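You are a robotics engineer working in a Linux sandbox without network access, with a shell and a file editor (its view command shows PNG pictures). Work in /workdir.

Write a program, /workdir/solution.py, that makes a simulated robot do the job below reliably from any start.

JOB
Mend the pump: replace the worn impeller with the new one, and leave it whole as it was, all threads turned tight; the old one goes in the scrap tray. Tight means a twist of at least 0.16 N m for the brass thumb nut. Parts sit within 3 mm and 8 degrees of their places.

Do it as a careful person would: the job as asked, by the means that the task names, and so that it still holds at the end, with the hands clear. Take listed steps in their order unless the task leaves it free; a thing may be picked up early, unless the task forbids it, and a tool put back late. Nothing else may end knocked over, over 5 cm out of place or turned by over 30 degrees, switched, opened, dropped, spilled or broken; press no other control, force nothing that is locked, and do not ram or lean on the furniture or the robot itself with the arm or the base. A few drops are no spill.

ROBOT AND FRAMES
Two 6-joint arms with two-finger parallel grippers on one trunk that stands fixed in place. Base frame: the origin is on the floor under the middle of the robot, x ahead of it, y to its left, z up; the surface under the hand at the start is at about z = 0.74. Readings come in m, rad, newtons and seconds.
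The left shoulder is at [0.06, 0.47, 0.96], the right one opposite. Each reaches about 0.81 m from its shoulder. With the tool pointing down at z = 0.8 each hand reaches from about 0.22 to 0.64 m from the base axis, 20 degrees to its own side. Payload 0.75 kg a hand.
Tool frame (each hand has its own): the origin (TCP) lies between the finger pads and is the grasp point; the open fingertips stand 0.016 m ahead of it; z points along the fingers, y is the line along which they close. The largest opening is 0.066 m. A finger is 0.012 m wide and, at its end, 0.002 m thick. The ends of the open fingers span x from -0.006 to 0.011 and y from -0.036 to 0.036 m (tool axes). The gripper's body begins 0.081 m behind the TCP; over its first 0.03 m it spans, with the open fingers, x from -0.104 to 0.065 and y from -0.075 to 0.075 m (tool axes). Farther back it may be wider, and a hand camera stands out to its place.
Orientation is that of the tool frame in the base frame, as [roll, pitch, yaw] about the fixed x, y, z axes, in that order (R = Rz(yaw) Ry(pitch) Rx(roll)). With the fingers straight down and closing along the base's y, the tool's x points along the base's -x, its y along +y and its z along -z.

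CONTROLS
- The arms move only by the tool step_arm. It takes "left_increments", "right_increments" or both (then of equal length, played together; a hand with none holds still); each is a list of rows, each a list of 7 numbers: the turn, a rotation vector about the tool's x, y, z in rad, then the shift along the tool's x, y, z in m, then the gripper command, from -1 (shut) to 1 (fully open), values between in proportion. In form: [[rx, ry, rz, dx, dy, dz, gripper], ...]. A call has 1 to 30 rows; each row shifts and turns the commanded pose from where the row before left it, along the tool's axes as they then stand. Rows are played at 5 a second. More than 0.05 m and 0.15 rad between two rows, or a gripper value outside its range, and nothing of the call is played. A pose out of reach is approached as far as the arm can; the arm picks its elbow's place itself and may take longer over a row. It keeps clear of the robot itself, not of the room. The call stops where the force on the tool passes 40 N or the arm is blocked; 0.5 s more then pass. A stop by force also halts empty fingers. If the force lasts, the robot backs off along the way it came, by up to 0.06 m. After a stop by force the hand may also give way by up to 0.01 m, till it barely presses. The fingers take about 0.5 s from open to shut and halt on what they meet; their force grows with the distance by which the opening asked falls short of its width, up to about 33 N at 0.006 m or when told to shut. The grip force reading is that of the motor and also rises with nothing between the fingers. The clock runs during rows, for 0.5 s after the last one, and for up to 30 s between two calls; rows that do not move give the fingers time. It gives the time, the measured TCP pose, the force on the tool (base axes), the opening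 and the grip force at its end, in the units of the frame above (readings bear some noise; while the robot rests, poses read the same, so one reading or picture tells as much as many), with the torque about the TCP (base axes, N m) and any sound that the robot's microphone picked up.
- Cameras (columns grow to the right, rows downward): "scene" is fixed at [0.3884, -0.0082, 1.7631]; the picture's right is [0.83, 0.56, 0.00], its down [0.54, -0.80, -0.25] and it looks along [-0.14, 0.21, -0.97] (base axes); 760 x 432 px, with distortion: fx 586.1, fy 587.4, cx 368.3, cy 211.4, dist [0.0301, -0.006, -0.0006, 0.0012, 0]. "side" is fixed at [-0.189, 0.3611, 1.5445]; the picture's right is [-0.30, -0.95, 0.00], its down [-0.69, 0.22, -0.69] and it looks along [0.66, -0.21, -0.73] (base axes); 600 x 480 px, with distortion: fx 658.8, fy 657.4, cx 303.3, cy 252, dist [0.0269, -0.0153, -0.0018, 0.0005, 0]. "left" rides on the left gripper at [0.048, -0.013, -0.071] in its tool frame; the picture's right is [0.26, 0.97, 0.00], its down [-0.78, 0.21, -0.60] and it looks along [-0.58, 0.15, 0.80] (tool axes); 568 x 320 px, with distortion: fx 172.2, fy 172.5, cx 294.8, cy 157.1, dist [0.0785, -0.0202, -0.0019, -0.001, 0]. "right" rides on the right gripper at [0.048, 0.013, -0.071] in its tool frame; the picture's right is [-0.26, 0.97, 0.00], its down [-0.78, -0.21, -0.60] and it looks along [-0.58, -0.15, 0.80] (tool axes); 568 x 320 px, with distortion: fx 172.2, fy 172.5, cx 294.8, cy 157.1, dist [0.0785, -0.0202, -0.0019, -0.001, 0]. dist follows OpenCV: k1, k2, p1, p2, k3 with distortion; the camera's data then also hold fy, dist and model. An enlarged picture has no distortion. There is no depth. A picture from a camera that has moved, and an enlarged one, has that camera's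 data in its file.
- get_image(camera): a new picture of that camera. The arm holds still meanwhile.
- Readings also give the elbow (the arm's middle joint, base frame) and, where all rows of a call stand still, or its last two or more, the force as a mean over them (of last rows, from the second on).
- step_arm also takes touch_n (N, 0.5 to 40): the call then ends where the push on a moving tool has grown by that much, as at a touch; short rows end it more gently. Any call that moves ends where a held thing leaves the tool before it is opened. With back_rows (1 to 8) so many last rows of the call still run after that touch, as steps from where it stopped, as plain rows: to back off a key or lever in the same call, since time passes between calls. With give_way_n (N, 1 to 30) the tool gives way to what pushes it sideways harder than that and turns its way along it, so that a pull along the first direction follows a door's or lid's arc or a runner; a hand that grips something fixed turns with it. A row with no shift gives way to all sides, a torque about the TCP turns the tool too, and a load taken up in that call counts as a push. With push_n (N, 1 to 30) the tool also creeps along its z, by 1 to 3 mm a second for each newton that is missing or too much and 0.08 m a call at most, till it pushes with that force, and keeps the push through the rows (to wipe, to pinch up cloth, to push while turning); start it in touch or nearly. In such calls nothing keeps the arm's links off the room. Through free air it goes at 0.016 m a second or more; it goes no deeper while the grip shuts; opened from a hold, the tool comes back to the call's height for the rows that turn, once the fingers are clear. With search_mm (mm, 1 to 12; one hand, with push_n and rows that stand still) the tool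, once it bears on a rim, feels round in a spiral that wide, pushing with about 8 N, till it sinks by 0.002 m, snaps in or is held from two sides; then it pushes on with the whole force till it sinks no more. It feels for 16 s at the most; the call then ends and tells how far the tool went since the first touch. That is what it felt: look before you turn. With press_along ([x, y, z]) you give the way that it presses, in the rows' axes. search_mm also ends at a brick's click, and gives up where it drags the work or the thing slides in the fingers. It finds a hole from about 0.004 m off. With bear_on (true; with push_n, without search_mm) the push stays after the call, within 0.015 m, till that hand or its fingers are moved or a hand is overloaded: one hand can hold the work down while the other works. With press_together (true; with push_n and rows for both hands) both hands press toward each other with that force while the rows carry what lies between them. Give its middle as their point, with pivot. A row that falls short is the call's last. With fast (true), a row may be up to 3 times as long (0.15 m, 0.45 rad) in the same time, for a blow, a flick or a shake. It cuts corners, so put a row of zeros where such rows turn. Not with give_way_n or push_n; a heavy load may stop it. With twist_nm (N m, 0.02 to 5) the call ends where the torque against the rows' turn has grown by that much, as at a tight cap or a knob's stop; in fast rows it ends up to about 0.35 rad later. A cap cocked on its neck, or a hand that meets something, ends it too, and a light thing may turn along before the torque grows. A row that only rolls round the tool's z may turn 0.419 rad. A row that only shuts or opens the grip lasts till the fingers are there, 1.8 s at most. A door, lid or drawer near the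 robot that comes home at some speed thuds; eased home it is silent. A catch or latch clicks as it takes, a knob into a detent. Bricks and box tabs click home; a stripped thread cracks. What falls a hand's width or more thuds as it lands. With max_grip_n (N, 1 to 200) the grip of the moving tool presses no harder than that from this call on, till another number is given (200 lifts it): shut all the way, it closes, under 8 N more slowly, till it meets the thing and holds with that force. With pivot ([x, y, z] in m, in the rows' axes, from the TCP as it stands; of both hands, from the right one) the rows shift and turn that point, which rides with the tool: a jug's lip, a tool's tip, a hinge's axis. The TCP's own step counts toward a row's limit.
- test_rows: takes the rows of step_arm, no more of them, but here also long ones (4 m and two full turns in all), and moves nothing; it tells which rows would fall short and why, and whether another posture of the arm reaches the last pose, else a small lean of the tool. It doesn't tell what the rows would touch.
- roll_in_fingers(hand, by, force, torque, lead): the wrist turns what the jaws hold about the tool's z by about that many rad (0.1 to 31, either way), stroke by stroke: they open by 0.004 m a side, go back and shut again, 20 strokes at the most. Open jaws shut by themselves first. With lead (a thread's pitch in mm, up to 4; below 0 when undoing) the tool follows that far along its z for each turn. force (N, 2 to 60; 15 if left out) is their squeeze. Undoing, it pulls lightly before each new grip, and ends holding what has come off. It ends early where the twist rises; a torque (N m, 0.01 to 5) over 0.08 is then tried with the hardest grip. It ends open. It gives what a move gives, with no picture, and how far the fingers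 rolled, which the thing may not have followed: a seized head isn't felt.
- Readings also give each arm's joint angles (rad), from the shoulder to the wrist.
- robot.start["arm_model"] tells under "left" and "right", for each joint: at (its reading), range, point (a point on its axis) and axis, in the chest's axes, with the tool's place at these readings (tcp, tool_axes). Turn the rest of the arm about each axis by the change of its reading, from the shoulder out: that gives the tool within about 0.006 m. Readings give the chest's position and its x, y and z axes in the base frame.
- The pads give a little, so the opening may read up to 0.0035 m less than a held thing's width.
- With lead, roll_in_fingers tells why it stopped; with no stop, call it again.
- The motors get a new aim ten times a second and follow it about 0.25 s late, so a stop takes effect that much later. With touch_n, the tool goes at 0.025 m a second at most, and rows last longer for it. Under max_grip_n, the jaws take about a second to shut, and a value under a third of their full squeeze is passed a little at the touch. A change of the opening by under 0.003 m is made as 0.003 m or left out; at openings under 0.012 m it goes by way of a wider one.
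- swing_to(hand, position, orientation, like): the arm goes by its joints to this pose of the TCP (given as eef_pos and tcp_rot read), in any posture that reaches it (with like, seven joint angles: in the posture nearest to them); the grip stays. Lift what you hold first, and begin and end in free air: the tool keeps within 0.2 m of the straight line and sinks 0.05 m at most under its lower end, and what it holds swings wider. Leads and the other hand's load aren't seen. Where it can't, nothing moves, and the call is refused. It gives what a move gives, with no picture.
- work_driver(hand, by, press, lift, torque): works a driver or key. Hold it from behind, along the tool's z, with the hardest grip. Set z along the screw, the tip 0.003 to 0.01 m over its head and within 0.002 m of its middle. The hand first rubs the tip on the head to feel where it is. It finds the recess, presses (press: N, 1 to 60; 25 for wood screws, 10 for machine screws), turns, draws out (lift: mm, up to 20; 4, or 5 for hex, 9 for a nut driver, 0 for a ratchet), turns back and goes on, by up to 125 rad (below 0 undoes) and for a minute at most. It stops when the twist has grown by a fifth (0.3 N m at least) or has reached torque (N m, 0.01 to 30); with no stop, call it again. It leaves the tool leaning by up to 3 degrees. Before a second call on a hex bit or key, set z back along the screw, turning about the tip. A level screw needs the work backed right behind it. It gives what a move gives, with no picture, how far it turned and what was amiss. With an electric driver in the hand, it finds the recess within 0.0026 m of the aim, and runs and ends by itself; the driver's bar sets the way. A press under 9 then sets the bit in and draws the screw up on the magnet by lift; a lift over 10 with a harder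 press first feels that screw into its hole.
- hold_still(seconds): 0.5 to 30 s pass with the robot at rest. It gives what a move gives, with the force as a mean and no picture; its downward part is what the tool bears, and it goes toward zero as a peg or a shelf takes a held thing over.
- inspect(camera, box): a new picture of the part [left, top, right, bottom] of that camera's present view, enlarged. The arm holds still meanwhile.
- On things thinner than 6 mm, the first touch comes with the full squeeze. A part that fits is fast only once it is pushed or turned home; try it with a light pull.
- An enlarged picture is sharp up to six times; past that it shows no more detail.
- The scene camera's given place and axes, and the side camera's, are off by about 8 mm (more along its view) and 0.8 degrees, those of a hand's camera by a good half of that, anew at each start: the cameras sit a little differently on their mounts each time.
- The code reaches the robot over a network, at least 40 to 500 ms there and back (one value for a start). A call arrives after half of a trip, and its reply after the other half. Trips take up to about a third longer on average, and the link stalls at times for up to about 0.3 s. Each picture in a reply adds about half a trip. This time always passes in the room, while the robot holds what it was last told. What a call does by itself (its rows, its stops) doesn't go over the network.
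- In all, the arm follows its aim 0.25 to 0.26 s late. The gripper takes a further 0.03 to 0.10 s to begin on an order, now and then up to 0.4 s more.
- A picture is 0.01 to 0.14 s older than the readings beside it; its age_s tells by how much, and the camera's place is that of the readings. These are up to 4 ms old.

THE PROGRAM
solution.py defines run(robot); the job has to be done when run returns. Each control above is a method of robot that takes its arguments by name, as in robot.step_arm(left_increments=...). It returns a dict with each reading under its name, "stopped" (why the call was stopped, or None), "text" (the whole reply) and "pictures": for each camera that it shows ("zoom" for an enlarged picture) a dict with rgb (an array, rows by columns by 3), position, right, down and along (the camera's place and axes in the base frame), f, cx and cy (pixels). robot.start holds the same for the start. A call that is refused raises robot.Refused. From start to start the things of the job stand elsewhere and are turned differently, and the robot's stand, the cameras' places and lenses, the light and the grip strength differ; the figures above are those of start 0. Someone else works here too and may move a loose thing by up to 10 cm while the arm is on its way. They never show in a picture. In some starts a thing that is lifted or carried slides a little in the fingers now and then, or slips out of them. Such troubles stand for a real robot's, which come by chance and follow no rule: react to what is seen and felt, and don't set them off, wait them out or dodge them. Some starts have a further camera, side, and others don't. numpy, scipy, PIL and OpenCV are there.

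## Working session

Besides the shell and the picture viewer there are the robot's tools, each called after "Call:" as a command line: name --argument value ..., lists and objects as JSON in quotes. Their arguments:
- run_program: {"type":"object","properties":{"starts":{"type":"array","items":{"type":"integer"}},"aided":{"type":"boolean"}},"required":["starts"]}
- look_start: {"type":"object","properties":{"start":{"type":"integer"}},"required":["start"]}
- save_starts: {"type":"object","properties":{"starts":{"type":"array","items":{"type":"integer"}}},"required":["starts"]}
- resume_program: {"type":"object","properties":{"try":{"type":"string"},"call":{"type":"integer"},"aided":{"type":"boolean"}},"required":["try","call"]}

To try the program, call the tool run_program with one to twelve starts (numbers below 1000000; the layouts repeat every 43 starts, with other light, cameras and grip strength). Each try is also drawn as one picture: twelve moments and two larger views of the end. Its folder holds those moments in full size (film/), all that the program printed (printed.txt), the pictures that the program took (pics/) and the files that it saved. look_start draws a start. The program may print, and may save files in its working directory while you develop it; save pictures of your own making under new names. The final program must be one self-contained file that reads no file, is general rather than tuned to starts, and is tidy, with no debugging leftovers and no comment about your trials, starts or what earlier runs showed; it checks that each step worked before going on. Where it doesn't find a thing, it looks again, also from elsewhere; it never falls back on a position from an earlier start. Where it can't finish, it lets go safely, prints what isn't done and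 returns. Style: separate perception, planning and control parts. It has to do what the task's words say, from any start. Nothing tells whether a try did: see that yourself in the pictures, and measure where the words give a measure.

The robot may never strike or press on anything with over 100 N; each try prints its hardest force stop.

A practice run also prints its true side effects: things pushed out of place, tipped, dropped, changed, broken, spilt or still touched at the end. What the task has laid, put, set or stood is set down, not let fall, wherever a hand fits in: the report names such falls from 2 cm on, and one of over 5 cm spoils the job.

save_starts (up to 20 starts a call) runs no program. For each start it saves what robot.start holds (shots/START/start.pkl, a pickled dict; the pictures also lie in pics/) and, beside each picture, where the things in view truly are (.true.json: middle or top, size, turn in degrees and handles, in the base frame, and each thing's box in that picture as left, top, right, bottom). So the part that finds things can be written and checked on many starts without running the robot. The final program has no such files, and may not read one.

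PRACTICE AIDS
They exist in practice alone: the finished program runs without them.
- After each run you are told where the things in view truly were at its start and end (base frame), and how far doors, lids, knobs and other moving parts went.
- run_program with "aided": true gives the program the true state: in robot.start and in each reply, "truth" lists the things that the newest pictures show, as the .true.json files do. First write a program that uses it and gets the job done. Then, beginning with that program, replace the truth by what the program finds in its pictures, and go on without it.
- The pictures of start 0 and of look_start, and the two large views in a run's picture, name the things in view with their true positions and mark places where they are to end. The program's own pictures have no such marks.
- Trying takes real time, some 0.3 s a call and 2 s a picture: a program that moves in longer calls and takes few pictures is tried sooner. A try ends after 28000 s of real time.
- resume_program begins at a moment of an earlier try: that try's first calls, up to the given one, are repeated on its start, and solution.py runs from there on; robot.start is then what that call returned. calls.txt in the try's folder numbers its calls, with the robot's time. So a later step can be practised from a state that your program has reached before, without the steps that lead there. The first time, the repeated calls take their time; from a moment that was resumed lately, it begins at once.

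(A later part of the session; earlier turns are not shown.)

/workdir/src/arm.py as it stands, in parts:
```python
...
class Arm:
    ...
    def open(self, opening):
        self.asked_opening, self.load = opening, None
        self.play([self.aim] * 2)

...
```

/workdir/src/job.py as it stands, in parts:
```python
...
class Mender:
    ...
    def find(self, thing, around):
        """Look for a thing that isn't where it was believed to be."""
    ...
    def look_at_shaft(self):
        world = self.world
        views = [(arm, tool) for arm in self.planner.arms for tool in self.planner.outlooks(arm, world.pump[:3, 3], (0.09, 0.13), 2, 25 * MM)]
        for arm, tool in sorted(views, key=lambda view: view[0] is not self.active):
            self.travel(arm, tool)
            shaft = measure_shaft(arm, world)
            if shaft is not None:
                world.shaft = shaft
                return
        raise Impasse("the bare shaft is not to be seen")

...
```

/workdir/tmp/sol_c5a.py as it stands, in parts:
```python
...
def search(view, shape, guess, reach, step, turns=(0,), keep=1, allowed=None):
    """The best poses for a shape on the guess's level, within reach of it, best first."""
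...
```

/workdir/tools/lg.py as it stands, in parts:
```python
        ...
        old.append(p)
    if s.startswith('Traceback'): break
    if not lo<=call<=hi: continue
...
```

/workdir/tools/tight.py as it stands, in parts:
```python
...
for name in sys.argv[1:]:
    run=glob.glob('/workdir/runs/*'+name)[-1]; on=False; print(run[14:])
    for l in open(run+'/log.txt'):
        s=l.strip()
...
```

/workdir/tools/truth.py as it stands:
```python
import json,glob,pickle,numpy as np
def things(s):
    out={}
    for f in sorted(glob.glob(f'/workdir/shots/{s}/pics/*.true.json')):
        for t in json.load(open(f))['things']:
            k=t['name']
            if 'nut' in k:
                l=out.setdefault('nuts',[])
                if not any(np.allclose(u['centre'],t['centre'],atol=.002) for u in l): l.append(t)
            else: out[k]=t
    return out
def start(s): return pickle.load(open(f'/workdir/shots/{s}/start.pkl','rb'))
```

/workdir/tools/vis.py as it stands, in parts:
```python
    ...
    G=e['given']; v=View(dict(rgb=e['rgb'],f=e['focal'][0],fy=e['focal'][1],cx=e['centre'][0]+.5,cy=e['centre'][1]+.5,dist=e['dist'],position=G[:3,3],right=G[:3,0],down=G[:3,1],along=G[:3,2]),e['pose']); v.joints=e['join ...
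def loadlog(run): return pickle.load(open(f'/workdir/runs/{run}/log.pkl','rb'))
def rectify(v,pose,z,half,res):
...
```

Call:
run_program --starts '[43,48,1,3,4,6,8,13,21,29,10,17]' --aided true

```text
start 43: the program ran to its end; ended at 222 s after 67 calls; force stops 0; side effects: none; picture: runs/025_start43/film.png
truly, at the start (base frame, m): new impeller middle [0.358, 0.352, 0.754], turned -27.0 degrees; black pump cover middle [0.265, 0.265, 0.872], turned -45.0 degrees; brass thumb nut middle [0.305, 0.305, 0.868], turned -45.0 degrees; brass thumb nut middle [0.219, 0.286, 0.868], turned -45.0 degrees; brass thumb nut middle [0.286, 0.219, 0.868], turned -45.0 degrees; worn impeller middle [0.268, 0.268, 0.861], turned -45.0 degrees; pump scrap top [0.487, 0.063, 0.744], turned -45.0 degrees; scrap tray middle [0.487, 0.063, 0.757], turned -45.0 degrees; spa pump leaflet middle [0.53, 0.416, 0.873], turned -51.0 degrees
truly, at the end (base frame, m): new impeller middle [0.358, 0.352, 0.754], turned -27.0 degrees; black pump cover middle [0.265, 0.265, 0.872], turned -45.0 degrees; brass thumb nut middle [0.305, 0.305, 0.868], turned -45.0 degrees; brass thumb nut middle [0.219, 0.286, 0.868], turned -45.0 degrees; brass thumb nut middle [0.286, 0.219, 0.868], turned -45.0 degrees; worn impeller middle [0.268, 0.268, 0.861], turned -45.0 degrees; pump scrap top [0.487, 0.063, 0.744], turned -45.0 degrees; spa pump leaflet middle [0.53, 0.416, 0.873], turned -51.0 degrees; scrap tray middle [0.487, 0.063, 0.757], turned -45.0 degrees
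<run_path>.Impasse: nut 1 is out of reach
calls 67 cpu 65

start 48: the program ran to its end; ended at 3899 s after 2249 calls; force stops 0; side effects: none; picture: runs/025_start48/film.png
truly, at the start (base frame, m): new impeller middle [0.455, 0.153, 0.754], turned 44.0 degrees; black pump cover middle [0.424, 0.0, 0.872], turned -90.0 degrees; brass thumb nut middle [0.481, 0.0, 0.868], turned -90.0 degrees; brass thumb nut middle [0.407, 0.047, 0.868], turned -90.0 degrees; brass thumb nut middle [0.407, -0.047, 0.868], turned -90.0 degrees; worn impeller middle [0.429, 0.0, 0.861], turned -90.0 degrees; pump scrap top [0.439, -0.3, 0.744], turned -90.0 degrees; scrap tray middle [0.439, -0.3, 0.757], turned -90.0 degrees
truly, at the end (base frame, m): new impeller middle [0.429, 0.0, 0.861], turned 90.0 degrees; black pump cover middle [0.423, 0.0, 0.872], turned -90.0 degrees; brass thumb nut middle [0.481, 0.0, 0.868], turned 74.0 degrees; brass thumb nut middle [0.407, 0.047, 0.868], turned -143.0 degrees; brass thumb nut middle [0.407, -0.047, 0.868], turned 164.0 degrees; worn impeller middle [0.442, -0.299, 0.758], turned -135.0 degrees; pump scrap top [0.439, -0.3, 0.744], turned -90.0 degrees; scrap tray middle [0.439, -0.3, 0.757], turned -90.0 degrees
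calls 2249 cpu 143

start 1: the program ran to its end; ended at 3197 s after 1413 calls; force stops 0; side effects: none; picture: runs/025_start1/film.png
truly, at the start (base frame, m): new impeller middle [0.533, 0.181, 0.754], turned 74.0 degrees; black pump cover middle [0.374, 0.15, 0.872], turned -90.0 degrees; brass thumb nut middle [0.431, 0.15, 0.868], turned -90.0 degrees; brass thumb nut middle [0.357, 0.197, 0.868], turned -90.0 degrees; brass thumb nut middle [0.357, 0.103, 0.868], turned -90.0 degrees; worn impeller middle [0.379, 0.15, 0.861], turned -90.0 degrees; pump scrap top [0.389, -0.15, 0.744], turned -90.0 degrees; scrap tray middle [0.389, -0.15, 0.757], turned -90.0 degrees
truly, at the end (base frame, m): new impeller middle [0.379, 0.15, 0.861], turned 0.0 degrees; black pump cover middle [0.374, 0.149, 0.872], turned -90.0 degrees; brass thumb nut middle [0.431, 0.15, 0.868], turned -173.0 degrees; brass thumb nut middle [0.357, 0.197, 0.868], turned -159.0 degrees; brass thumb nut middle [0.357, 0.103, 0.868], turned 113.0 degrees; worn impeller middle [0.391, -0.147, 0.758], turned -61.0 degrees; pump scrap top [0.389, -0.15, 0.744], turned -90.0 degrees; scrap tray middle [0.389, -0.15, 0.757], turned -90.0 degrees
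calls 1413 cpu 134

start 3: the program ran to its end; ended at 3214 s after 1716 calls; force stops 0; side effects: none; picture: runs/025_start3/film.png
truly, at the start (base frame, m): new impeller middle [0.591, 0.139, 0.754], turned 136.0 degrees; black pump cover middle [0.374, -0.05, 0.872], turned -90.0 degrees; brass thumb nut middle [0.431, -0.05, 0.868], turned -90.0 degrees; brass thumb nut middle [0.357, -0.003, 0.868], turned -90.0 degrees; brass thumb nut middle [0.357, -0.097, 0.868], turned -90.0 degrees; worn impeller middle [0.379, -0.05, 0.861], turned -90.0 degrees; pump scrap top [0.389, -0.35, 0.744], turned -90.0 degrees; scrap tray middle [0.389, -0.35, 0.757], turned -90.0 degrees; spa pump leaflet middle [0.695, -0.163, 0.873], turned -101.0 degrees
truly, at the end (base frame, m): new impeller middle [0.379, -0.05, 0.861], turned 90.0 degrees; black pump cover middle [0.374, -0.049, 0.872], turned -90.0 degrees; brass thumb nut middle [0.431, -0.05, 0.868], turned 133.0 degrees; brass thumb nut middle [0.357, -0.003, 0.868], turned 155.0 degrees; brass thumb nut middle [0.357, -0.097, 0.868], turned -141.0 degrees; worn impeller middle [0.392, -0.349, 0.758], turned -166.0 degrees; pump scrap top [0.389, -0.35, 0.744], turned -90.0 degrees; scrap tray middle [0.389, -0.35, 0.757], turned -90.0 degrees
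calls 1716 cpu 148

start 4: the program ran to its end; ended at 2445 s after 1328 calls; force stops 0; side effects: none; picture: runs/025_start4/film.png
truly, at the start (base frame, m): new impeller middle [0.28, 0.141, 0.754], turned 60.0 degrees; black pump cover middle [0.374, 0.0, 0.872], turned -90.0 degrees; brass thumb nut middle [0.431, 0.0, 0.868], turned -90.0 degrees; brass thumb nut middle [0.357, 0.047, 0.868], turned -90.0 degrees; brass thumb nut middle [0.357, -0.047, 0.868], turned -90.0 degrees; worn impeller middle [0.379, 0.0, 0.861], turned -90.0 degrees; pump scrap top [0.389, -0.3, 0.744], turned -90.0 degrees; scrap tray middle [0.389, -0.3, 0.757], turned -90.0 degrees; spa pump leaflet middle [0.704, -0.12, 0.873], turned -93.0 degrees
truly, at the end (base frame, m): new impeller middle [0.379, 0.0, 0.861], turned 90.0 degrees; black pump cover middle [0.374, -0.001, 0.872], turned -90.0 degrees; brass thumb nut middle [0.431, 0.0, 0.868], turned 145.0 degrees; brass thumb nut middle [0.357, 0.047, 0.868], turned -111.0 degrees; brass thumb nut middle [0.358, -0.176, 0.75], turned -139.0 degrees; worn impeller middle [0.386, -0.302, 0.758], turned -105.0 degrees; pump scrap top [0.389, -0.3, 0.744], turned -90.0 degrees; scrap tray middle [0.389, -0.3, 0.757], turned -90.0 degrees
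<run_path>.Impasse: the nut 3 is not to be found
calls 1328 cpu 147

start 6: the program ran to its end; ended at 2822 s after 1438 calls; force stops 0; side effects: none; picture: runs/025_start6/film.png
truly, at the start (base frame, m): new impeller middle [0.547, 0.23, 0.754], turned 109.0 degrees; black pump cover middle [0.424, 0.1, 0.872], turned -90.0 degrees; brass thumb nut middle [0.481, 0.1, 0.868], turned -90.0 degrees; brass thumb nut middle [0.407, 0.147, 0.868], turned -90.0 degrees; brass thumb nut middle [0.407, 0.053, 0.868], turned -90.0 degrees; worn impeller middle [0.429, 0.1, 0.861], turned -90.0 degrees; pump scrap top [0.439, -0.2, 0.744], turned -90.0 degrees; scrap tray middle [0.439, -0.2, 0.757], turned -90.0 degrees
truly, at the end (base frame, m): new impeller middle [0.429, 0.1, 0.861], turned 89.0 degrees; black pump cover middle [0.425, 0.099, 0.872], turned -90.0 degrees; brass thumb nut middle [0.481, 0.1, 0.868], turned 106.0 degrees; brass thumb nut middle [0.407, 0.147, 0.868], turned -144.0 degrees; brass thumb nut middle [0.407, 0.053, 0.868], turned -158.0 degrees; worn impeller middle [0.444, -0.197, 0.758], turned -165.0 degrees; pump scrap top [0.439, -0.2, 0.744], turned -90.0 degrees; scrap tray middle [0.439, -0.2, 0.757], turned -90.0 degrees
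calls 1438 cpu 145

start 8: the program ran to its end; ended at 1570 s after 721 calls; force stops 0; side effects: pump nut0 is still touched; picture: runs/025_start8/film.png
truly, at the start (base frame, m): new impeller middle [0.523, 0.222, 0.754], turned -151.0 degrees; black pump cover middle [0.374, 0.15, 0.872], turned -90.0 degrees; brass thumb nut middle [0.431, 0.15, 0.868], turned -90.0 degrees; brass thumb nut middle [0.357, 0.197, 0.868], turned -90.0 degrees; brass thumb nut middle [0.357, 0.103, 0.868], turned -90.0 degrees; worn impeller middle [0.379, 0.15, 0.861], turned -90.0 degrees; pump scrap top [0.389, -0.15, 0.744], turned -90.0 degrees; scrap tray middle [0.389, -0.15, 0.757], turned -90.0 degrees
truly, at the end (base frame, m): new impeller middle [0.379, 0.15, 0.861], turned -91.0 degrees; black pump cover middle [0.374, 0.149, 0.872], turned -90.0 degrees; brass thumb nut middle [0.304, 0.008, 0.758], turned 92.0 degrees; brass thumb nut middle [0.484, 0.302, 0.756], turned -53.0 degrees; brass thumb nut middle [0.261, 0.074, 0.756], turned -96.0 degrees; worn impeller middle [0.388, -0.147, 0.758], turned -61.0 degrees; pump scrap top [0.389, -0.15, 0.744], turned -90.0 degrees; scrap tray middle [0.389, -0.15, 0.757], turned -90.0 degrees; spa pump leaflet middle [0.721, 0.146, 0.873], turned -93.0 degrees
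<run_path>.Mishap: the arm fell short
calls 721 cpu 110

start 13: the program ran to its end; ended at 1146 s after 521 calls; force stops 0; side effects: none; picture: runs/025_start13/film.png
truly, at the start (base frame, m): new impeller middle [0.523, 0.397, 0.754], turned -116.0 degrees; black pump cover middle [0.424, 0.15, 0.872], turned -90.0 degrees; brass thumb nut middle [0.481, 0.15, 0.868], turned -90.0 degrees; brass thumb nut middle [0.407, 0.197, 0.868], turned -90.0 degrees; brass thumb nut middle [0.407, 0.103, 0.868], turned -90.0 degrees; worn impeller middle [0.429, 0.15, 0.861], turned -90.0 degrees; pump scrap top [0.439, -0.15, 0.744], turned -90.0 degrees; scrap tray middle [0.439, -0.15, 0.757], turned -90.0 degrees
truly, at the end (base frame, m): new impeller middle [0.523, 0.397, 0.754], turned -116.0 degrees; black pump cover middle [0.424, 0.15, 0.872], turned -90.0 degrees; brass thumb nut middle [0.295, 0.156, 0.756], turned -159.0 degrees; brass thumb nut middle [0.294, 0.077, 0.756], turned -173.0 degrees; brass thumb nut middle [0.407, 0.103, 0.874], turned -127.0 degrees; worn impeller middle [0.429, 0.15, 0.861], turned -90.0 degrees; pump scrap top [0.439, -0.15, 0.744], turned -90.0 degrees; scrap tray middle [0.439, -0.15, 0.757], turned -90.0 degrees
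<run_path>.Impasse: the nut 3 is not to be found
calls 521 cpu 98

start 21: the program ran to its end; ended at 2611 s after 1256 calls; force stops 0; side effects: none; picture: runs/025_start21/film.png
truly, at the start (base frame, m): new impeller middle [0.229, 0.04, 0.754], turned 165.0 degrees; black pump cover middle [0.374, 0.0, 0.872], turned -90.0 degrees; brass thumb nut middle [0.431, 0.0, 0.868], turned -90.0 degrees; brass thumb nut middle [0.357, 0.047, 0.868], turned -90.0 degrees; brass thumb nut middle [0.357, -0.047, 0.868], turned -90.0 degrees; worn impeller middle [0.379, 0.0, 0.861], turned -90.0 degrees; pump scrap top [0.389, -0.3, 0.744], turned -90.0 degrees; scrap tray middle [0.389, -0.3, 0.757], turned -90.0 degrees; spa pump leaflet middle [0.63, 0.056, 0.873], turned -85.0 degrees
truly, at the end (base frame, m): new impeller middle [0.379, 0.0, 0.861], turned -91.0 degrees; black pump cover middle [0.374, -0.001, 0.872], turned -90.0 degrees; brass thumb nut middle [0.431, 0.0, 0.868], turned 125.0 degrees; brass thumb nut middle [0.357, 0.047, 0.868], turned -118.0 degrees; brass thumb nut middle [0.424, -0.204, 0.756], turned 147.0 degrees; worn impeller middle [0.39, -0.302, 0.758], turned -90.0 degrees; pump scrap top [0.389, -0.301, 0.744], turned -90.0 degrees; scrap tray middle [0.389, -0.301, 0.757], turned -90.0 degrees
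<run_path>.Impasse: the nut 3 could not be moved
calls 1256 cpu 148

start 29: the program ran to its end; ended at 274 s after 77 calls; force stops 0; side effects: none; picture: runs/025_start29/film.png
truly, at the start (base frame, m): new impeller middle [0.261, -0.04, 0.754], turned -145.0 degrees; black pump cover middle [0.374, -0.05, 0.872], turned -90.0 degrees; brass thumb nut middle [0.431, -0.05, 0.868], turned -90.0 degrees; brass thumb nut middle [0.357, -0.003, 0.868], turned -90.0 degrees; brass thumb nut middle [0.357, -0.097, 0.868], turned -90.0 degrees; worn impeller middle [0.379, -0.05, 0.861], turned -90.0 degrees; pump scrap top [0.389, -0.35, 0.744], turned -90.0 degrees; scrap tray middle [0.389, -0.35, 0.757], turned -90.0 degrees
truly, at the end (base frame, m): new impeller middle [0.261, -0.04, 0.754], turned -145.0 degrees; black pump cover middle [0.374, -0.05, 0.872], turned -90.0 degrees; brass thumb nut middle [0.431, -0.05, 0.868], turned -90.0 degrees; brass thumb nut middle [0.357, -0.003, 0.868], turned -90.0 degrees; brass thumb nut middle [0.357, -0.097, 0.868], turned -90.0 degrees; worn impeller middle [0.379, -0.05, 0.861], turned -90.0 degrees; pump scrap top [0.389, -0.35, 0.744], turned -90.0 degrees; spa pump leaflet middle [0.671, -0.069, 0.873], turned -78.0 degrees; scrap tray middle [0.389, -0.35, 0.757], turned -90.0 degrees
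<run_path>.Impasse: nut 1 is out of reach
calls 77 cpu 72

start 10: the program ran to its end; ended at 3067 s after 1642 calls; force stops 0; side effects: none; picture: runs/025_start10/film.png
truly, at the start (base frame, m): new impeller middle [0.568, 0.191, 0.754], turned 165.0 degrees; black pump cover middle [0.374, -0.05, 0.872], turned -90.0 degrees; brass thumb nut middle [0.431, -0.05, 0.868], turned -90.0 degrees; brass thumb nut middle [0.357, -0.003, 0.868], turned -90.0 degrees; brass thumb nut middle [0.357, -0.097, 0.868], turned -90.0 degrees; pump scrap top [0.389, -0.35, 0.744], turned -90.0 degrees; scrap tray middle [0.389, -0.35, 0.757], turned -90.0 degrees; spa pump leaflet middle [0.584, -0.173, 0.873], turned -94.0 degrees
truly, at the end (base frame, m): new impeller middle [0.379, -0.05, 0.861], turned 90.0 degrees; black pump cover middle [0.374, -0.051, 0.872], turned -90.0 degrees; brass thumb nut middle [0.431, -0.05, 0.868], turned 110.0 degrees; brass thumb nut middle [0.357, -0.003, 0.868], turned 64.0 degrees; brass thumb nut middle [0.357, -0.097, 0.868], turned 18.0 degrees; worn impeller middle [0.394, -0.347, 0.758], turned -167.0 degrees; pump scrap top [0.389, -0.35, 0.744], turned -90.0 degrees; scrap tray middle [0.389, -0.35, 0.757], turned -90.0 degrees; spa pump leaflet middle [0.584, -0.173, 0.873], turned -94.0 degrees
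calls 1642 cpu 136

start 17: the program ran to its end; ended at 2980 s after 1579 calls; force stops 0; side effects: none; picture: runs/025_start17/film.png
truly, at the start (base frame, m): new impeller middle [0.408, -0.185, 0.754], turned -166.0 degrees; black pump cover middle [0.374, -0.05, 0.872], turned -90.0 degrees; brass thumb nut middle [0.431, -0.05, 0.868], turned -90.0 degrees; brass thumb nut middle [0.357, -0.003, 0.868], turned -90.0 degrees; brass thumb nut middle [0.357, -0.097, 0.868], turned -90.0 degrees; worn impeller middle [0.379, -0.05, 0.861], turned -90.0 degrees; pump scrap top [0.389, -0.35, 0.744], turned -90.0 degrees; scrap tray middle [0.389, -0.35, 0.757], turned -90.0 degrees
truly, at the end (base frame, m): new impeller middle [0.379, -0.05, 0.861], turned 180.0 degrees; black pump cover middle [0.374, -0.051, 0.872], turned -90.0 degrees; brass thumb nut middle [0.431, -0.05, 0.868], turned 96.0 degrees; brass thumb nut middle [0.357, -0.003, 0.868], turned 142.0 degrees; brass thumb nut middle [0.357, -0.097, 0.868], turned 169.0 degrees; worn impeller middle [0.391, -0.348, 0.758], turned -166.0 degrees; pump scrap top [0.389, -0.35, 0.744], turned -90.0 degrees; scrap tray middle [0.389, -0.35, 0.757], turned -90.0 degrees
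calls 1579 cpu 135
```

```bash
cd /workdir && cat > tools/ev.py <<'EOF'
"""ev.py RUNPREFIX: first line of each chain of exceptions, sounds, stops"""
import sys,re,glob
for run in sorted(glob.glob('/workdir/runs/'+sys.argv[1]+'*')):
    print('==',run[14:]); call=0; prev=False; n=0; ctx=''
    for l in open(run+'/log.txt'):
        s=l.strip(); d=len(l)-len(l.lstrip()); m=re.search(r'#(\d+)',l)
        if m: call=int(m.group(1))
        if s.startswith('Traceback'): break
        if s.startswith('> ') and d==1: ctx=s[2:s.rfind('#')]
        ev=s.startswith('!!') and not prev or s.startswith('SOUND') or ('STOP' in s and 'torque grew' not in s) or s.startswith(('< pick False','< calibrate False','< tighten False'))
        prev=s.startswith('!!')
        if ev and n<int(sys.argv[2]) if len(sys.argv)>2 else ev: n+=1; print('  #%d [%s] %s'%(call,ctx.strip(),s[s.find('STOP'):][:130] if 'STOP' in s else s[:150]))
EOF
python tools/ev.py 025_ 7
```

```text
== 025_start1
  #548 [bring  worn impeller] !! pick Stuck the worn impeller did not come along
== 025_start10
== 025_start13
  #507 [bring  nut 3 True] STOP stopped in row 5 (left hand): the held thing left the tool; the commanded pose is now the measured one
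  #507 [bring  nut 3 True] !! pick Mishap the nut 3 left the fingers
  #516 [bring  nut 3 True] !! find Impasse the nut 3 is not to be found
== 025_start17
== 025_start21
  #1159 [bring  nut 3] !! locate Lost the nut 3 is not where it was
  #1169 [bring  nut 3] !! locate Lost the nut 3 is not where it was
  #1179 [bring  nut 3] !! locate Lost the nut 3 is not where it was
  #1189 [bring  nut 3] !! locate Lost the nut 3 is not where it was
  #1199 [bring  nut 3] !! locate Lost the nut 3 is not where it was
  #1209 [bring  nut 3] !! locate Lost the nut 3 is not where it was
  #1219 [bring  nut 3] !! locate Lost the nut 3 is not where it was
== 025_start29
  #77 [unscrew  nut 1] !! reach_nut Impasse nut 1 is out of reach
== 025_start3
== 025_start4
  #1313 [bring  nut 3] !! locate Lost the nut 3 is not where it was
  #1323 [bring  nut 3] !! find Impasse the nut 3 is not to be found
== 025_start43
  #29 [prepare] STOP the arm fell short
  #29 [prepare] SOUND left hand out of reach, approached as far as the arm can: row 10 (row 10: joint 5 at its end (1 is at the shoulder); short by 0.007 m and 0.052 
  #29 [prepare] !! travel Mishap the arm fell short
  #67 [unscrew  nut 1] !! reach_nut Impasse nut 1 is out of reach
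== 025_start48
== 025_start6
== 025_start8
  #691 [bring  nut 1] STOP stopped in row 6 (left hand): the held thing left the tool; the commanded pose is now the measured one
  #693 [bring  nut 1] !! pick Stuck the nut 1 did not come along
  #721 [bring  nut 1] STOP the arm fell short
  #721 [bring  nut 1] SOUND left hand out of reach, approached as far as the arm can: row 17 (row 17: joint 6 at its end (1 is at the shoulder); short by 0.002 m and 0.087 
  #721 [bring  nut 1] !! unscrew Mishap the arm fell short
```

```bash
cd /workdir && echo "--- 1"; python tools/lg.py 025_start1 545 551 -v -t | grep -v 'truth [bsn]' | cut -c1-140; echo "--- 13"; python tools/lg.py 025_start13 503 512 -v -t | grep -v 'truth [sn]' | cut -c1-140 | head -30;  echo "--- 8"; python tools/lg.py 025_start8 687 697 -v -t | grep -v 'truth [sn]' | cut -c1-140 | head -34
```

```text
--- 1
   . r #545 n2 [371.2 157.1 882.2 y61 t45.2] s0.554 F [-3 -4  0] Tt 0.08 w 17.6
   truth worn impeller (0.379, 0.15, 0.863) -90.0 0
   . r #546 n6 [371.1 156.6 884.9 y61 t44.8] s0.555 F [  5  10 -12] Tt 0.12 w 17.4
   truth worn impeller (0.379, 0.15, 0.865) -90.0 0
   . r #547 n2 [371.4 156.8 886.4 y61 t44.8] s0.556 F [ 6 11  0] Tt -0.05 w 17.4
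   truth worn impeller (0.379, 0.15, 0.861) -90.0 0
   . r #548 n2 [370.9 156.3 885.5 y61 t44.7] s0.555 F [-1 -6 -1] Tt -0.03 w 28.6
   !! pick Stuck the worn impeller did not come along
  > carry  worn impeller [383.0 -136.3 744.0 y0 t0.0] 24 False #548
  < carry Carry(5.764 right [-2.4 -4.2 34.0 y60 t45.0] None)
  > pick  worn impeller Carry(5.764 right [-2.4 -4.2 34.0 y60 t45.0] None) #548
   . r #549 n2 [370.9 156.4 885.7 y61 t44.7] s0.556 F [-2 -4 -1] Tt 0.02 w 28.6
   > travel  right [371.5 157.3 926.1 y61 t45.0] #549
    . r #550 n8 [371.0 156.8 927.9 y61 t45.1] s0.562 F [ 2  1 -6] Tt -0.05 w 28.6
   > locate  right worn impeller 0.018 3.142 #550
    fit 63 imp sup 0.67 n 449 bore 0.86 [373.6 161.6 847.4 y1 t0.3] moved [-0.2  0.1  0.3  0.2 -0.1  0.2]
    fit 64 imp sup 0.64 n 450 bore 0.31 [373.6 161.6 847.5 y46 t0.3] moved [-0.  -0.   0.1  0.   0.   0. ]
   > come_down  right worn impeller [-2.4 -4.2 34.0 y60 t45.0] #551
--- 13
    . l #503 n3 [410.7 97.3 897.8 y-90 t9.7] s0.504 F [ 13 -12   0] Tt 0.00 w 32.6
    . l #504 n2 [410.7 97.0 896.3 y-90 t9.9] s0.503 F [11 -9  1] Tt -0.03 w 32.6
   truth brass thumb nu (0.407, 0.103, 0.875) -100.0 0
   . l #505 n2 [410.6 97.1 896.4 y-90 t9.8] s0.503 F [ 2 -1  1] Tt -0.04 w 22.8
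   truth brass thumb nu (0.294, 0.077, 0.756) -173.0 0
   truth brass thumb nu (0.404, 0.103, 0.886) -100.0 1
   . l #506 n6 [407.7 97.0 907.5 y-90 t9.5] s0.505 F [ 0  0 -7] Tt 0.01 w 22.4
   truth brass thumb nu (0.295, 0.156, 0.756) -159.0 0
   truth brass thumb nu (0.407, 0.103, 0.874) -127.0 0
   . l #507 n5 [410.4 97.0 933.7 y-90 t9.8] s0.513 F [ 6 -5  4] Tt 0.01 w 0.0 STOP stopped in row 5 (left hand): the held thing left the too
   !! pick Mishap the nut 3 left the fingers
  > recover  the nut 3 left the fingers #507
   truth brass thumb nu (0.294, 0.077, 0.756) -173.0 0
   . l #508 n2 [410.7 96.9 933.5 y-90 t9.8] s0.513 F [ 6 -6  2] Tt 0.02 w 35.0
   . l #509 n6 [409.0 97.8 955.8 y-90 t9.5] s0.521 F [-1  2 -8] Tt -0.05 w 35.0
   > find  nut 3 [0.411 0.099 0.896] #509
    > stow  #509
     > travel  left [259.4 377.0 1060.0 y-25 t0.0] #509
      . l #511 n44 [258.0 378.3 1065.1 y-25 t1.0] s0.373 F [ 8 -5  5] Tt -0.05 w 35.0
    > seek scene  nut 3 [0.411 0.099 0.896] 0.15 #511
     fit 57 nut sup 0.32 n 135  [374.1 82.6 739.4 y-0 t0.2] moved [-0.8 -1.1 -0.6  0.1  0.1 -0. ]
     fit 58 nut sup 0.25 n 139  [373.9 199.0 740.0 y0 t0.1] moved [-1.   1.4  0.  -0.   0.1  0. ]
     fit 59 nut sup 0.33 n 53  [375.4 131.9 740.1 y0 t0.1] moved [-1.   1.8  0.1 -0.  -0.1  0. ]
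     fit 60 nut sup 0.16 n 129  [374.2 106.8 740.0 y0 t0.0] moved [-0.7  0.6  0.   0.   0.   0. ]
--- 8
    . l #687 n3 [321.4 7.8 778.0 y-75 t4.9] s0.509 F [ 3 -4 -7] Tt -0.00 w 32.3
    . l #688 n2 [321.4 7.6 778.1 y-75 t5.0] s0.509 F [  6 -11  -1] Tt 0.05 w 32.3
    > locate  left nut 1 #688
     fit 97 nut sup 0.57 n 161  [320.5 11.1 740.7 y-60 t0.4] moved [-0.6  0.7  1.5  0.3  0.2  0. ]
   truth brass thumb nu (0.309, 0.011, 0.757) 172.0 0
   . l #690 n2 [321.1 8.1 778.1 y-75 t4.9] s0.509 F [ 0  0 -1] Tt -0.01 w 21.5
   truth brass thumb nu (0.305, 0.008, 0.756) 172.0 0
   truth brass thumb nu (0.261, 0.074, 0.756) -96.0 0
   . l #691 n6 [322.7 6.4 793.1 y-75 t5.4] s0.510 F [ 3 -4  1] Tt -0.06 w 0.0 STOP stopped in row 6 (left hand): the held thing left the too
   truth brass thumb nu (0.484, 0.302, 0.756) -53.0 0
   . l #692 n2 [322.7 6.4 793.0 y-75 t5.4] s0.510 F [ 2 -4  1] Tt -0.03 w 0.0
   . l #693 n2 [322.6 6.5 792.9 y-75 t5.4] s0.510 F [ 3 -4  1] Tt -0.03 w 33.0
   !! pick Stuck the nut 1 did not come along
  > unscrew  nut 1 1.5 #693
   > reach_nut  nut 1 1 #693
    > stroke  nut 1 #693
    < stroke Stroke(2.238 left 0 2.88 8.378)
    . l #694 n2 [322.5 6.6 792.8 y-75 t5.4] s0.510 F [ 2 -4  0] Tt -0.06 w 33.0
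    > travel  left [317.1 12.0 823.5 y165 t0.0] #694
     . l #695 n24 [315.5 12.7 818.7 y165 t0.6] s0.524 F [-6  8  2] Tt 0.02 w 33.0
    > locate  left nut 1 0.006 #695
     fit 98 nut sup 0.67 n 145  [317.3 8.3 740.9 y0 t0.3] moved [-0.2  0.2  0.2  0.  -0.3  0. ]
    > come_down  left nut 1 [-3.4 0.9 37.8 y165 t0.0] #696
     . l #697 n4 [314.2 9.4 797.5 y165 t0.2] s0.523 F [ 2 -4  4] Tt 0.05 w 33.0
```

```bash
cd /workdir && echo "--- 21"; python tools/lg.py 025_start21 1155 1170 -v | cut -c1-140 | head -32; echo "--- 4"; python tools/lg.py 025_start4 1300 1314 -v | cut -c1-140 | head -24; for s in 29 43; do python tools/lg.py 025_start$s | grep '< find_pump\|< seek\|< calib\|< carry\|< stroke' | cut -c1-120; done
```

```text
--- 21
   . r #1155 n2 [253.4 -380.4 1066.0 y25 t1.9] s0.372 F [ 0 -1  0] Tt -0.02 w 32.4
   > travel  right [324.9 -119.8 824.1 y31 t10.0] #1155
    > stow  #1155
     > travel  left [259.4 377.0 1060.0 y-25 t0.0] #1155
      . l #1157 n51 [250.2 376.3 1066.0 y-24 t1.4] s0.381 F [ 9 -6  4] Tt -0.00 w 32.5
    truth brass thumb nu (0.424, -0.204, 0.756) 147.0 180
    . r #1159 n41 [324.7 -122.7 819.2 y30 t9.2] s0.412 F [-6 -9  3] Tt -0.03 w 32.4
   > locate  right nut 3 0.018 3.142 #1159
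    fit 126 nut sup 0.02 n 153  [336.7 -110.1 740.1 y-14 t0.0] moved [-0.3 -0.   0.1  0.  -0.   0. ]
    !! locate Lost the nut 3 is not where it was
   !! pick Lost the nut 3 is not where it was
  > recover  the nut 3 is not where it was #1160
   . r #1161 n2 [325.5 -121.4 819.9 y30 t9.5] s0.412 F [ -7 -11   2] Tt -0.01 w 35.4
   . r #1162 n6 [325.0 -121.3 845.0 y31 t9.3] s0.416 F [-2 -2 -7] Tt 0.04 w 35.4
   > find  nut 3 [ 0.323 -0.121  0.74 ] #1162
    > stow  #1162
     > travel  right [259.4 -377.0 1060.0 y25 t0.0] #1162
      . r #1164 n39 [258.3 -378.5 1062.5 y25 t1.0] s0.375 F [7 4 2] Tt 0.01 w 35.4
    > seek scene  nut 3 [ 0.323 -0.121  0.74 ] 0.15 #1164
     fit 127 nut sup 0.59 n 157  [399.3 -186.2 739.2 y-0 t0.0] moved [ 0.8 -1.1 -0.8 -0.  -0.  -0. ]
    < seek [399.3 -186.2 739.2 y-0 t0.0]
  > carry  nut 3 [339.4 -32.8 858.0 y0 t0.0] 24 False #1166
  < carry Carry(0.1832 right [0.0 1.7 39.0 y90 t10.0] None)
  > pick  nut 3 Carry(0.1832 right [0.0 1.7 39.0 y90 t10.0] None) #1166
   . r #1167 n2 [257.3 -378.5 1063.0 y25 t1.2] s0.374 F [9 4 4] Tt -0.06 w 32.4
   > travel  right [399.3 -184.5 823.2 y90 t10.0] #1167
    . r #1169 n39 [398.9 -185.3 820.6 y90 t9.6] s0.430 F [-9 -8  3] Tt -0.01 w 32.4
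   > locate  right nut 3 0.018 3.142 #1169
    fit 128 nut sup 0.38 n 142  [404.9 -194.3 735.4 y0 t0.3] moved [ 1.2  2.4 -3.8  0.2  0.3  0. ]
    !! locate Lost the nut 3 is not where it was
   !! pick Lost the nut 3 is not where it was
  > recover  the nut 3 is not where it was #1170
--- 4
   . l #1300 n3 [354.2 48.8 890.6 y105 t0.4] s0.532 F [ 12 -17   0] Tt -0.01 w 32.6
   . l #1301 n2 [354.3 48.8 890.6 y105 t0.4] s0.532 F [ 6 -8  0] Tt 0.04 w 32.6
  > locate  left nut 2 #1301
   fit 139 nut sup 0.57 n 153  [356.1 45.3 852.6 y0 t0.4] moved [ 0.4  0.1  0.4 -0.3 -0.3  0.1]
  . l #1303 n2 [355.1 49.1 890.5 y105 t0.3] s0.532 F [  7 -12   3] Tt 0.03 w 22.7
  . l #1305 n43 [352.7 46.1 889.9 y172 t0.3] s0.532 F [0 0 0] Tt -0.06 w 22.3 STOP stopped in row 18 (left hand): the torque grew by the amo
  > leave_nut  left nut 2 #1305
   . l #1306 n2 [352.2 47.3 890.4 y173 t0.0] s0.532 F [-2  4 -1] Tt -0.03 w 32.4
   . l #1307 n7 [350.1 47.0 921.7 y173 t0.7] s0.542 F [-1  1 -8] Tt 0.02 w 32.4
   > locate  left nut 2 0.006 #1307
    fit 140 nut sup 0.67 n 145  [356.4 45.3 852.3 y0 t0.3] moved [ 0.3 -0.1  0.3 -0.1 -0.3  0. ]
 > bring  nut 3 #1308
  > carry  nut 3 [357.6 -48.9 858.0 y1 t0.0] 24 False #1308
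  < carry Carry(0.1618 right [0.4 1.6 39.0 y75 t10.0] None)
  > pick  nut 3 Carry(0.1618 right [0.4 1.6 39.0 y75 t10.0] None) #1308
   . r #1309 n2 [260.7 -383.4 1067.7 y25 t2.1] s0.373 F [0 0 0] Tt -0.01 w 32.6
   > travel  right [310.1 -135.8 824.8 y60 t10.0] #1309
    > stow  #1309
     > travel  left [259.4 377.0 1060.0 y-25 t0.0] #1309
      . l #1311 n54 [252.8 376.8 1067.0 y-24 t1.2] s0.375 F [ 8 -3  4] Tt -0.06 w 32.4
    truth brass thumb nu (0.366, -0.182, 0.753) -143.0 66
    . r #1313 n37 [302.7 -132.5 822.0 y62 t9.9] s0.388 F [-6 -6  4] Tt 0.04 w 32.6
   > locate  right nut 3 0.018 3.142 #1313
    truth brass thumb nu (0.373, -0.189, 0.758) -122.0 121
   < find_pump [387.4 -33.3 851.4 y0 t0.7] 8s
   < find_pump None 7s
   < find_pump None 8s
   < seek [502.2 -152.5 739.9 y-168 t0.0] 17s
   < seek [400.6 -334.3 738.1 y-0 t0.0]
   < seek [269.6 -22.9 739.0 y36 t0.0] 17s
  < calibrate True 7s
  < calibrate True 6s
   < find_pump [263.3 274.5 847.5 y45 t0.5] 8s
   < find_pump [269.1 271.4 835.9 y45 t0.3] 4s
   < seek [398.0 281.8 739.7 y-140 t0.0] 16s
   < seek [480.8 69.6 744.3 y45 t0.0]
   < seek [621.8 521.8 740.9 y-0 t0.0] 17s
  < calibrate True 7s
  < calibrate True 7s
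 < carry Carry(11.6 left [-3.0 0.0 57.7 y0 t35.0] [303.3 26.5 740.0 y-30 t0.0]) 4s
```

```bash
cd /workdir && cat > tools/moved.py <<'EOF'
"""moved.py RUNPREFIX: part fits (after prepare) that moved a lot or had low support"""
import sys,re,glob,numpy as np
for run in sorted(glob.glob('/workdir/runs/'+sys.argv[1]+'*')):
    on=False; call=0; stack={}; n=0
    for l in open(run+'/log.txt'):
        s=l.strip(); d=len(l)-len(l.lstrip()); m=re.search(r'#(\d+)',l)
        if m: call=int(m.group(1))
        if s.startswith('> '): stack={k:v for k,v in stack.items() if k<d}; stack[d]=s.split()[1]
        if s.startswith('< prepare'): on=True
        if on and s.startswith('fit'):
            ctx=[v for k,v in sorted(stack.items()) if k<d]
            if 'seek' in ctx or 'measure_shaft' in ctx or 'find' in ctx: continue
            mv=np.array(s[s.find('moved [')+7:-1].split(),float); sup=float(s.split()[4]); held=ctx[-1]!='locate'
            if (sup<0.52 or (held and (np.linalg.norm(mv[:3])>2.5 or np.linalg.norm(mv[3:])>4))) and n<int(sys.argv[2]): n+=1; print(run[18:],'#%d'%call,ctx[-1],s[4:130])
EOF
python tools/moved.py 025_ 6; python tools/moved.py 023_start[23] 6; for s in 29 43; do python tools/lg.py 025_start$s 0 20| grep 'fit' | cut -c1-100; echo; done
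```

```text
start21 #1159 locate 126 nut sup 0.02 n 153  [336.7 -110.1 740.1 y-14 t0.0] moved [-0.3 -0.   0.1  0.  -0.   0. ]
start21 #1169 locate 128 nut sup 0.38 n 142  [404.9 -194.3 735.4 y0 t0.3] moved [ 1.2  2.4 -3.8  0.2  0.3  0. ]
start21 #1179 locate 130 nut sup 0.39 n 143  [404.4 -194.6 736.8 y0 t0.3] moved [ 0.5  0.7 -2.2  0.1  0.3  0. ]
start21 #1189 locate 132 nut sup 0.40 n 142  [403.9 -195.2 738.0 y0 t0.4] moved [-0.1  0.1 -0.9  0.4  0.1  0.1]
start21 #1199 locate 134 nut sup 0.37 n 142  [404.6 -194.7 736.7 y0 t0.2] moved [ 0.8  0.5 -2.6  0.1  0.2  0. ]
start21 #1209 locate 136 nut sup 0.39 n 127  [405.7 -197.8 741.0 y0 t0.1] moved [ 0.3 -1.2  1.9 -0.   0.1  0. ]
start4 #624 set_down 58 nut sup 0.65 n 141  [308.0 -136.8 767.2 y-15 t0.8] moved [-0.   0.5 -2.9  0.7  0.4  0. ]
start4 #685 locate 69 tray sup 0.46 n 293  [386.4 -304.5 747.5 y-0 t0.1] moved [ 0.4  1.  -0.7  0.1  0.  -1.2]
start4 #1313 locate 141 nut sup 0.01 n 163  [323.9 -129.7 740.5 y-15 t0.0] moved [-0.4  0.  -0.2  0.  -0.   0. ]
start6 #563 pick 62 cover sup 0.71 n 576  [429.1 95.9 874.7 y3 t0.4] moved [ 0.2 -0.5 -3.9 -0.3 -0.3  4. ]
start6 #604 set_down 70 imp sup 0.40 n 526 bore 0.32 [435.8 -201.4 770.4 y-73 t3.0] moved [ 0.4  0.4 -2.   2.5 -0.5  2.3]
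start6 #1173 locate 147 nut sup 0.51 n 146  [407.0 48.7 854.6 y-0 t0.4] moved [ 0.  -0.2  0.6 -0.4  0.  -0.1]
start6 #1294 locate 157 nut sup 0.50 n 129  [406.9 48.9 852.0 y-0 t0.4] moved [-0.3 -0.2  0.7 -0.4  0.  -0. ]
start6 #1402 locate 166 nut sup 0.51 n 130  [407.0 48.8 852.1 y-0 t0.3] moved [ 0.2 -0.1  0.8 -0.3  0.1 -0. ]
start31 #306 pick 30 nut sup 0.72 n 146  [540.6 155.9 893.4 y0 t4.4] moved [ 1.6 -1.5 -0.1 -2.8 -4.  -0. ]
start31 #1196 locate 127 nut sup 0.51 n 146  [467.2 203.2 854.6 y0 t0.1] moved [ 0.4  0.1  0.7 -0.1 -0.1  0. ]
start31 #1527 locate 156 nut sup 0.50 n 130  [466.8 203.2 851.4 y0 t0.2] moved [-0.1 -0.2 -0.1  0.2  0.   0. ]
    fit 0 pump sup 0.74 n 2315  [387.4 -33.3 851.4 y0 t0.7] moved [-3.1 -2.3  7.4  0.7 -0.3  0.1]
    fit 1 pump sup 0.47 n 2164  [378.6 -53.6 837.2 y-0 t0.1] moved [ 1.7  9.2 -6.8 -0.1  0.1 -0.1]
    fit 2 pump sup 0.27 n 2145  [377.7 -29.1 841.8 y-0 t0.7] moved [ 0.8  1.7 -2.2 -0.5  0.5 -0.3]
    fit 3 pump sup 0.23 n 1974  [387.5 -6.0 837.3 y72 t0.4] moved [ 2.6  9.7 -6.7 -0.  -0.4  0.2]
    fit 4 pump sup 0.47 n 2165  [378.6 -53.6 837.3 y0 t0.1] moved [ 1.7  7.7 -6.7 -0.   0.1 -0.1]
    fit 5 pump sup 0.28 n 2150  [377.7 -27.1 837.0 y-0 t0.8] moved [ 1.9  8.7 -7.  -0.7 -0.3 -0.4]
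    fit 6 pump sup 0.22 n 2168  [357.1 -15.1 842.7 y-103 t0.3] moved [ 0.7  2.7 -1.3  0.  -0.3 -0.8]
    fit 7 leaf sup 0.72 n 88  [502.2 -152.5 739.9 y-168 t0.0] moved [-0.2 -0.2 -0.1  0.  -0.   0.3]
    fit 8 tray sup 0.54 n 486  [400.6 -334.3 738.1 y-0 t2.2] moved [ 0.9 -1.1 -1.9 -1.3 -1.7 -0.1]
    fit 9 imp sup 0.73 n 705 bore 0.28 [269.5 -22.9 739.3 y-9 t0.2] moved [-0.3  0.3 -0.7  0.2 -0.1 
    fit 10 imp sup 0.75 n 705 bore 0.93 [269.6 -22.9 739.0 y36 t0.3] moved [ 0.1  0.1 -0.3  0.1 -0.1

    fit 0 pump sup 0.73 n 2306  [263.3 274.5 847.5 y45 t0.5] moved [-0.7 -1.5  3.5  0.3  0.4  0.3]
    fit 1 pump sup 0.74 n 2215  [269.1 271.4 835.9 y45 t0.3] moved [ 6.8 -0.6 -8.1  0.3  0.2 -0.4]
    fit 2 leaf sup 0.61 n 370  [398.0 281.8 739.7 y-140 t0.9] moved [-1.3  0.3 -0.3 -0.5  0.7  0.2]
    fit 3 tray sup 0.70 n 419  [480.8 69.6 744.3 y45 t0.5] moved [-2.9 -1.   4.3 -0.3  0.4  0.4]
    fit 4 imp sup 0.36 n 657 bore 0.09 [728.9 411.7 741.1 y-1 t0.2] moved [-1.9 -0.3  1.1 -0.2  0.2 
    fit 5 imp sup 0.45 n 662 bore 0.64 [621.8 521.8 740.9 y-0 t1.1] moved [-1.1 -1.2  0.9 -1.  -0.2 
    fit 6 imp sup 0.45 n 658 bore 0.50 [621.0 520.9 741.9 y48 t1.6] moved [-0.8 -0.9  1.  -0.6  0.4 
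```

```bash
cd /workdir && cat > tools/fits.py <<'EOF'
"""fits.py RUN cols scale idx.. : draw logged fits to tmp/v.png"""
import sys,glob,pickle,cv2,numpy as np
run=glob.glob('/workdir/runs/*'+sys.argv[1])[-1]; L=pickle.load(open(run+'/log.pkl','rb'))['log']; cols=int(sys.argv[2]); sc=float(sys.argv[3]); ims=[]
for k in sys.argv[4:]:
    raw=k.endswith('r'); e=L[int(k.rstrip('r'))]; im=cv2.imdecode(e['jpg'],1)[:,:,::-1].copy(); im=cv2.resize(im,None,fx=sc,fy=sc,interpolation=cv2.INTER_AREA if sc<1 else cv2.INTER_CUBIC)
    if not raw:
        for p,h in zip(e['px'],e['hit']):
            x,y=(p+.5)*sc-.5; cv2.circle(im,(int(x*16),int(y*16)),12,(0,255,0) if h>.3 else (0,0,255),-1,cv2.LINE_AA,4)
    cv2.putText(im,'%s %s %.2f'%(k,e['tag'],e['support']),(4,14),0,.5,(255,255,0),1); ims.append(im)
H=max(i.shape[0] for i in ims); W=max(i.shape[1] for i in ims); rows=-(-len(ims)//cols); out=np.zeros((rows*H,cols*W,3),np.uint8)
for k,i in enumerate(ims): out[k//cols*H:k//cols*H+i.shape[0],k%cols*W:k%cols*W+i.shape[1]]=i
cv2.imwrite('/workdir/tmp/v.png',out)
EOF
python tools/fits.py 025_start29 2 0.8 1 7 && cp tmp/v.png tmp/a.png && python tools/fits.py 025_start43 2 0.8 2 5 && cp tmp/v.png tmp/b.png && python tools/fits.py 025_start6 2 0.8 70 147 && python -c "
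import cv2,numpy as np
I=[cv2.imread(f'tmp/{n}.png') for n in 'abv']; W=max(i.shape[1] for i in I)
cv2.imwrite('tmp/v.png',np.vstack([np.pad(i,((0,0),(0,W-i.shape[1]),(0,0))) for i in I]))"
```

```text
(no output)
```

View /workdir/tmp/v.png

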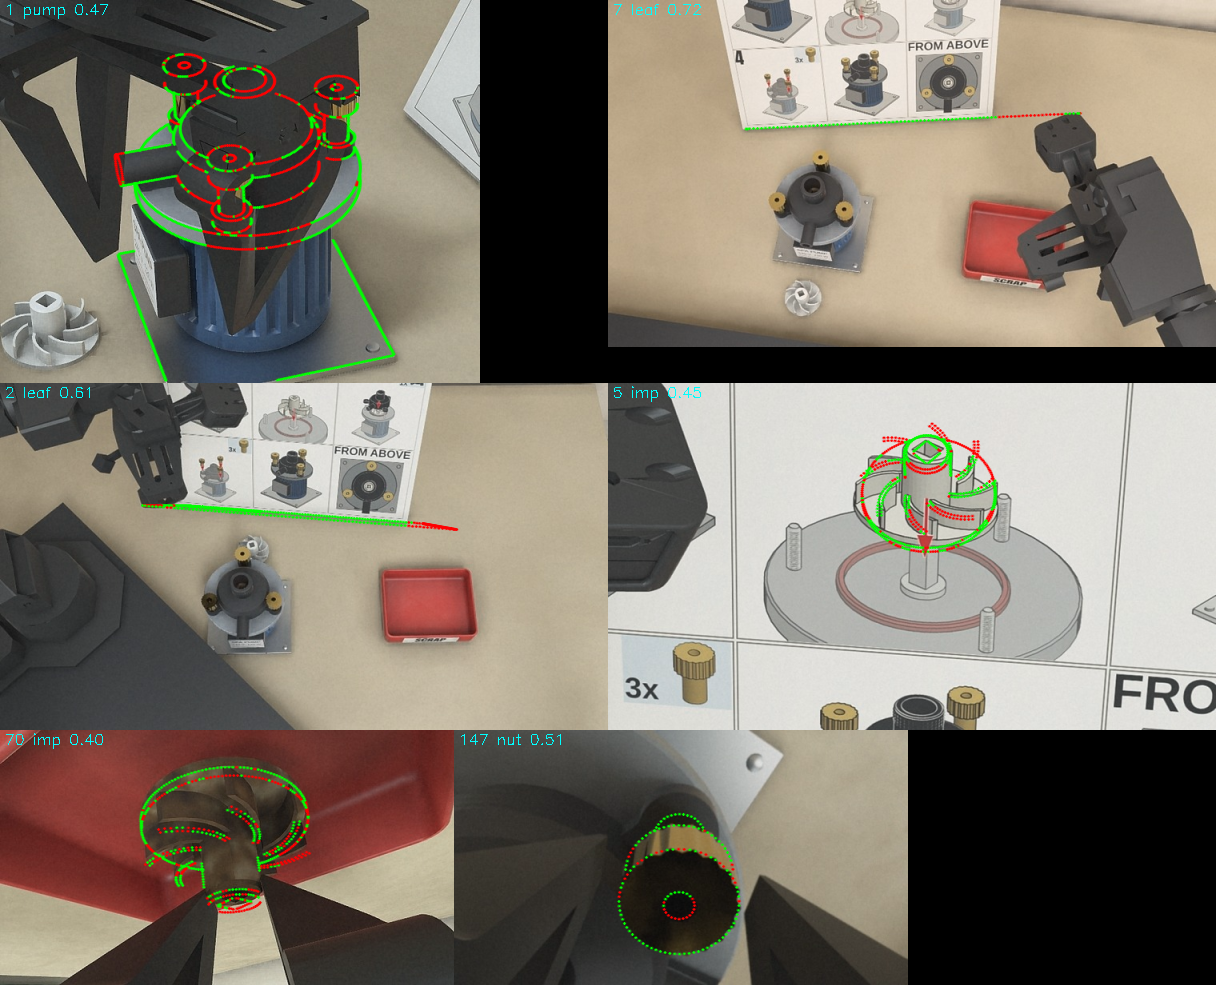

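```bash
cd /workdir && grep -n "polar" tmp/e12.py | cut -c1-220; python - <<'EOF'
import sys; sys.path[:0]=['tools','src']
from truth import things,start
import numpy as np,re
ys=[];d=[]
for s in range(60):
    t=things(s)
    if 'spa pump leaflet' in t and 'black pump cover' in t:
        ys.append(t['spa pump leaflet']['yaw']-t['black pump cover']['yaw']); d.append(np.hypot(*(np.array(t['spa pump leaflet']['centre'])-t['black pump cover']['centre'])[:2]))
print(len(ys),min(ys),max(ys),min(d),max(d))
P=np.array([start(s)['pictures']['scene']['position'] for s in range(60)]); print(P.min(0),P.max(0))
P=np.array([start(s)['pictures']['side']['position'] for s in range(60) if 'side' in start(s)['pictures']]); print(len(P),P.min(0),P.max(0))
EOF
python tools/lg.py 025_start3 0 800 | grep -A1 '^  > locate.*nut\|^  > leave' | grep 'fit' | awk '{printf "%s ",$10}' ; echo; python tools/lg.py 025_start3 0 800 | grep '< stroke'|head -3
```

```text
4:    a.follow(a.sweep_to(a.chain.inverse(pose_of(a.chain.shoulder+polar(.22,h,.10),down(h)))))
28 -18.0 15.0 0.20161349161204462 0.3511409973215887
[-0.1741 -0.3937  1.4742] [0.6789 0.2755 2.2002]
60 [-0.604  -1.0488  1.1122] [0.6711 0.7975 2.2284]
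854.4 856.3 858.1 854.4 856.3 858.4 854.1 855.7 857.3 
   < stroke Stroke(5.464 right 0.3491 6.021 8.378)
   < stroke Stroke(4.742 right 0.3491 6.021 8.378)
   < stroke Stroke(2.248 right 0 4.451 9.948)
```

```bash
cd /workdir && sed -n 1,8p tmp/e12.py | cut -c1-200; python - <<'EOF'
import cv2,numpy as np
I=[cv2.resize(cv2.imread(f'shots/{s}/pics/000_{c}.png'),(400,260)) for s,c in ((29,'side'),(29,'scene'),(3,'side'),(12,'side'),(16,'side'),(22,'side'),(30,'side'),(36,'side'),(40,'side'))]
cv2.imwrite('tmp/v.png',np.vstack([np.hstack(I[k:k+3]) for k in (0,3,6)]))
EOF
```

```text
import time
def stow(a):
    s=a.chain.signs[0]; h=s*25*DEG
    a.follow(a.sweep_to(a.chain.inverse(pose_of(a.chain.shoulder+polar(.22,h,.10),down(h)))))
def main(robot):
    L,R=Arm(robot,'left'),Arm(robot,'right'); stow(L); stow(R); state(L); state(R)
    for cam in ('scene','side'):
        if cam not in robot.start['pictures']: continue
```

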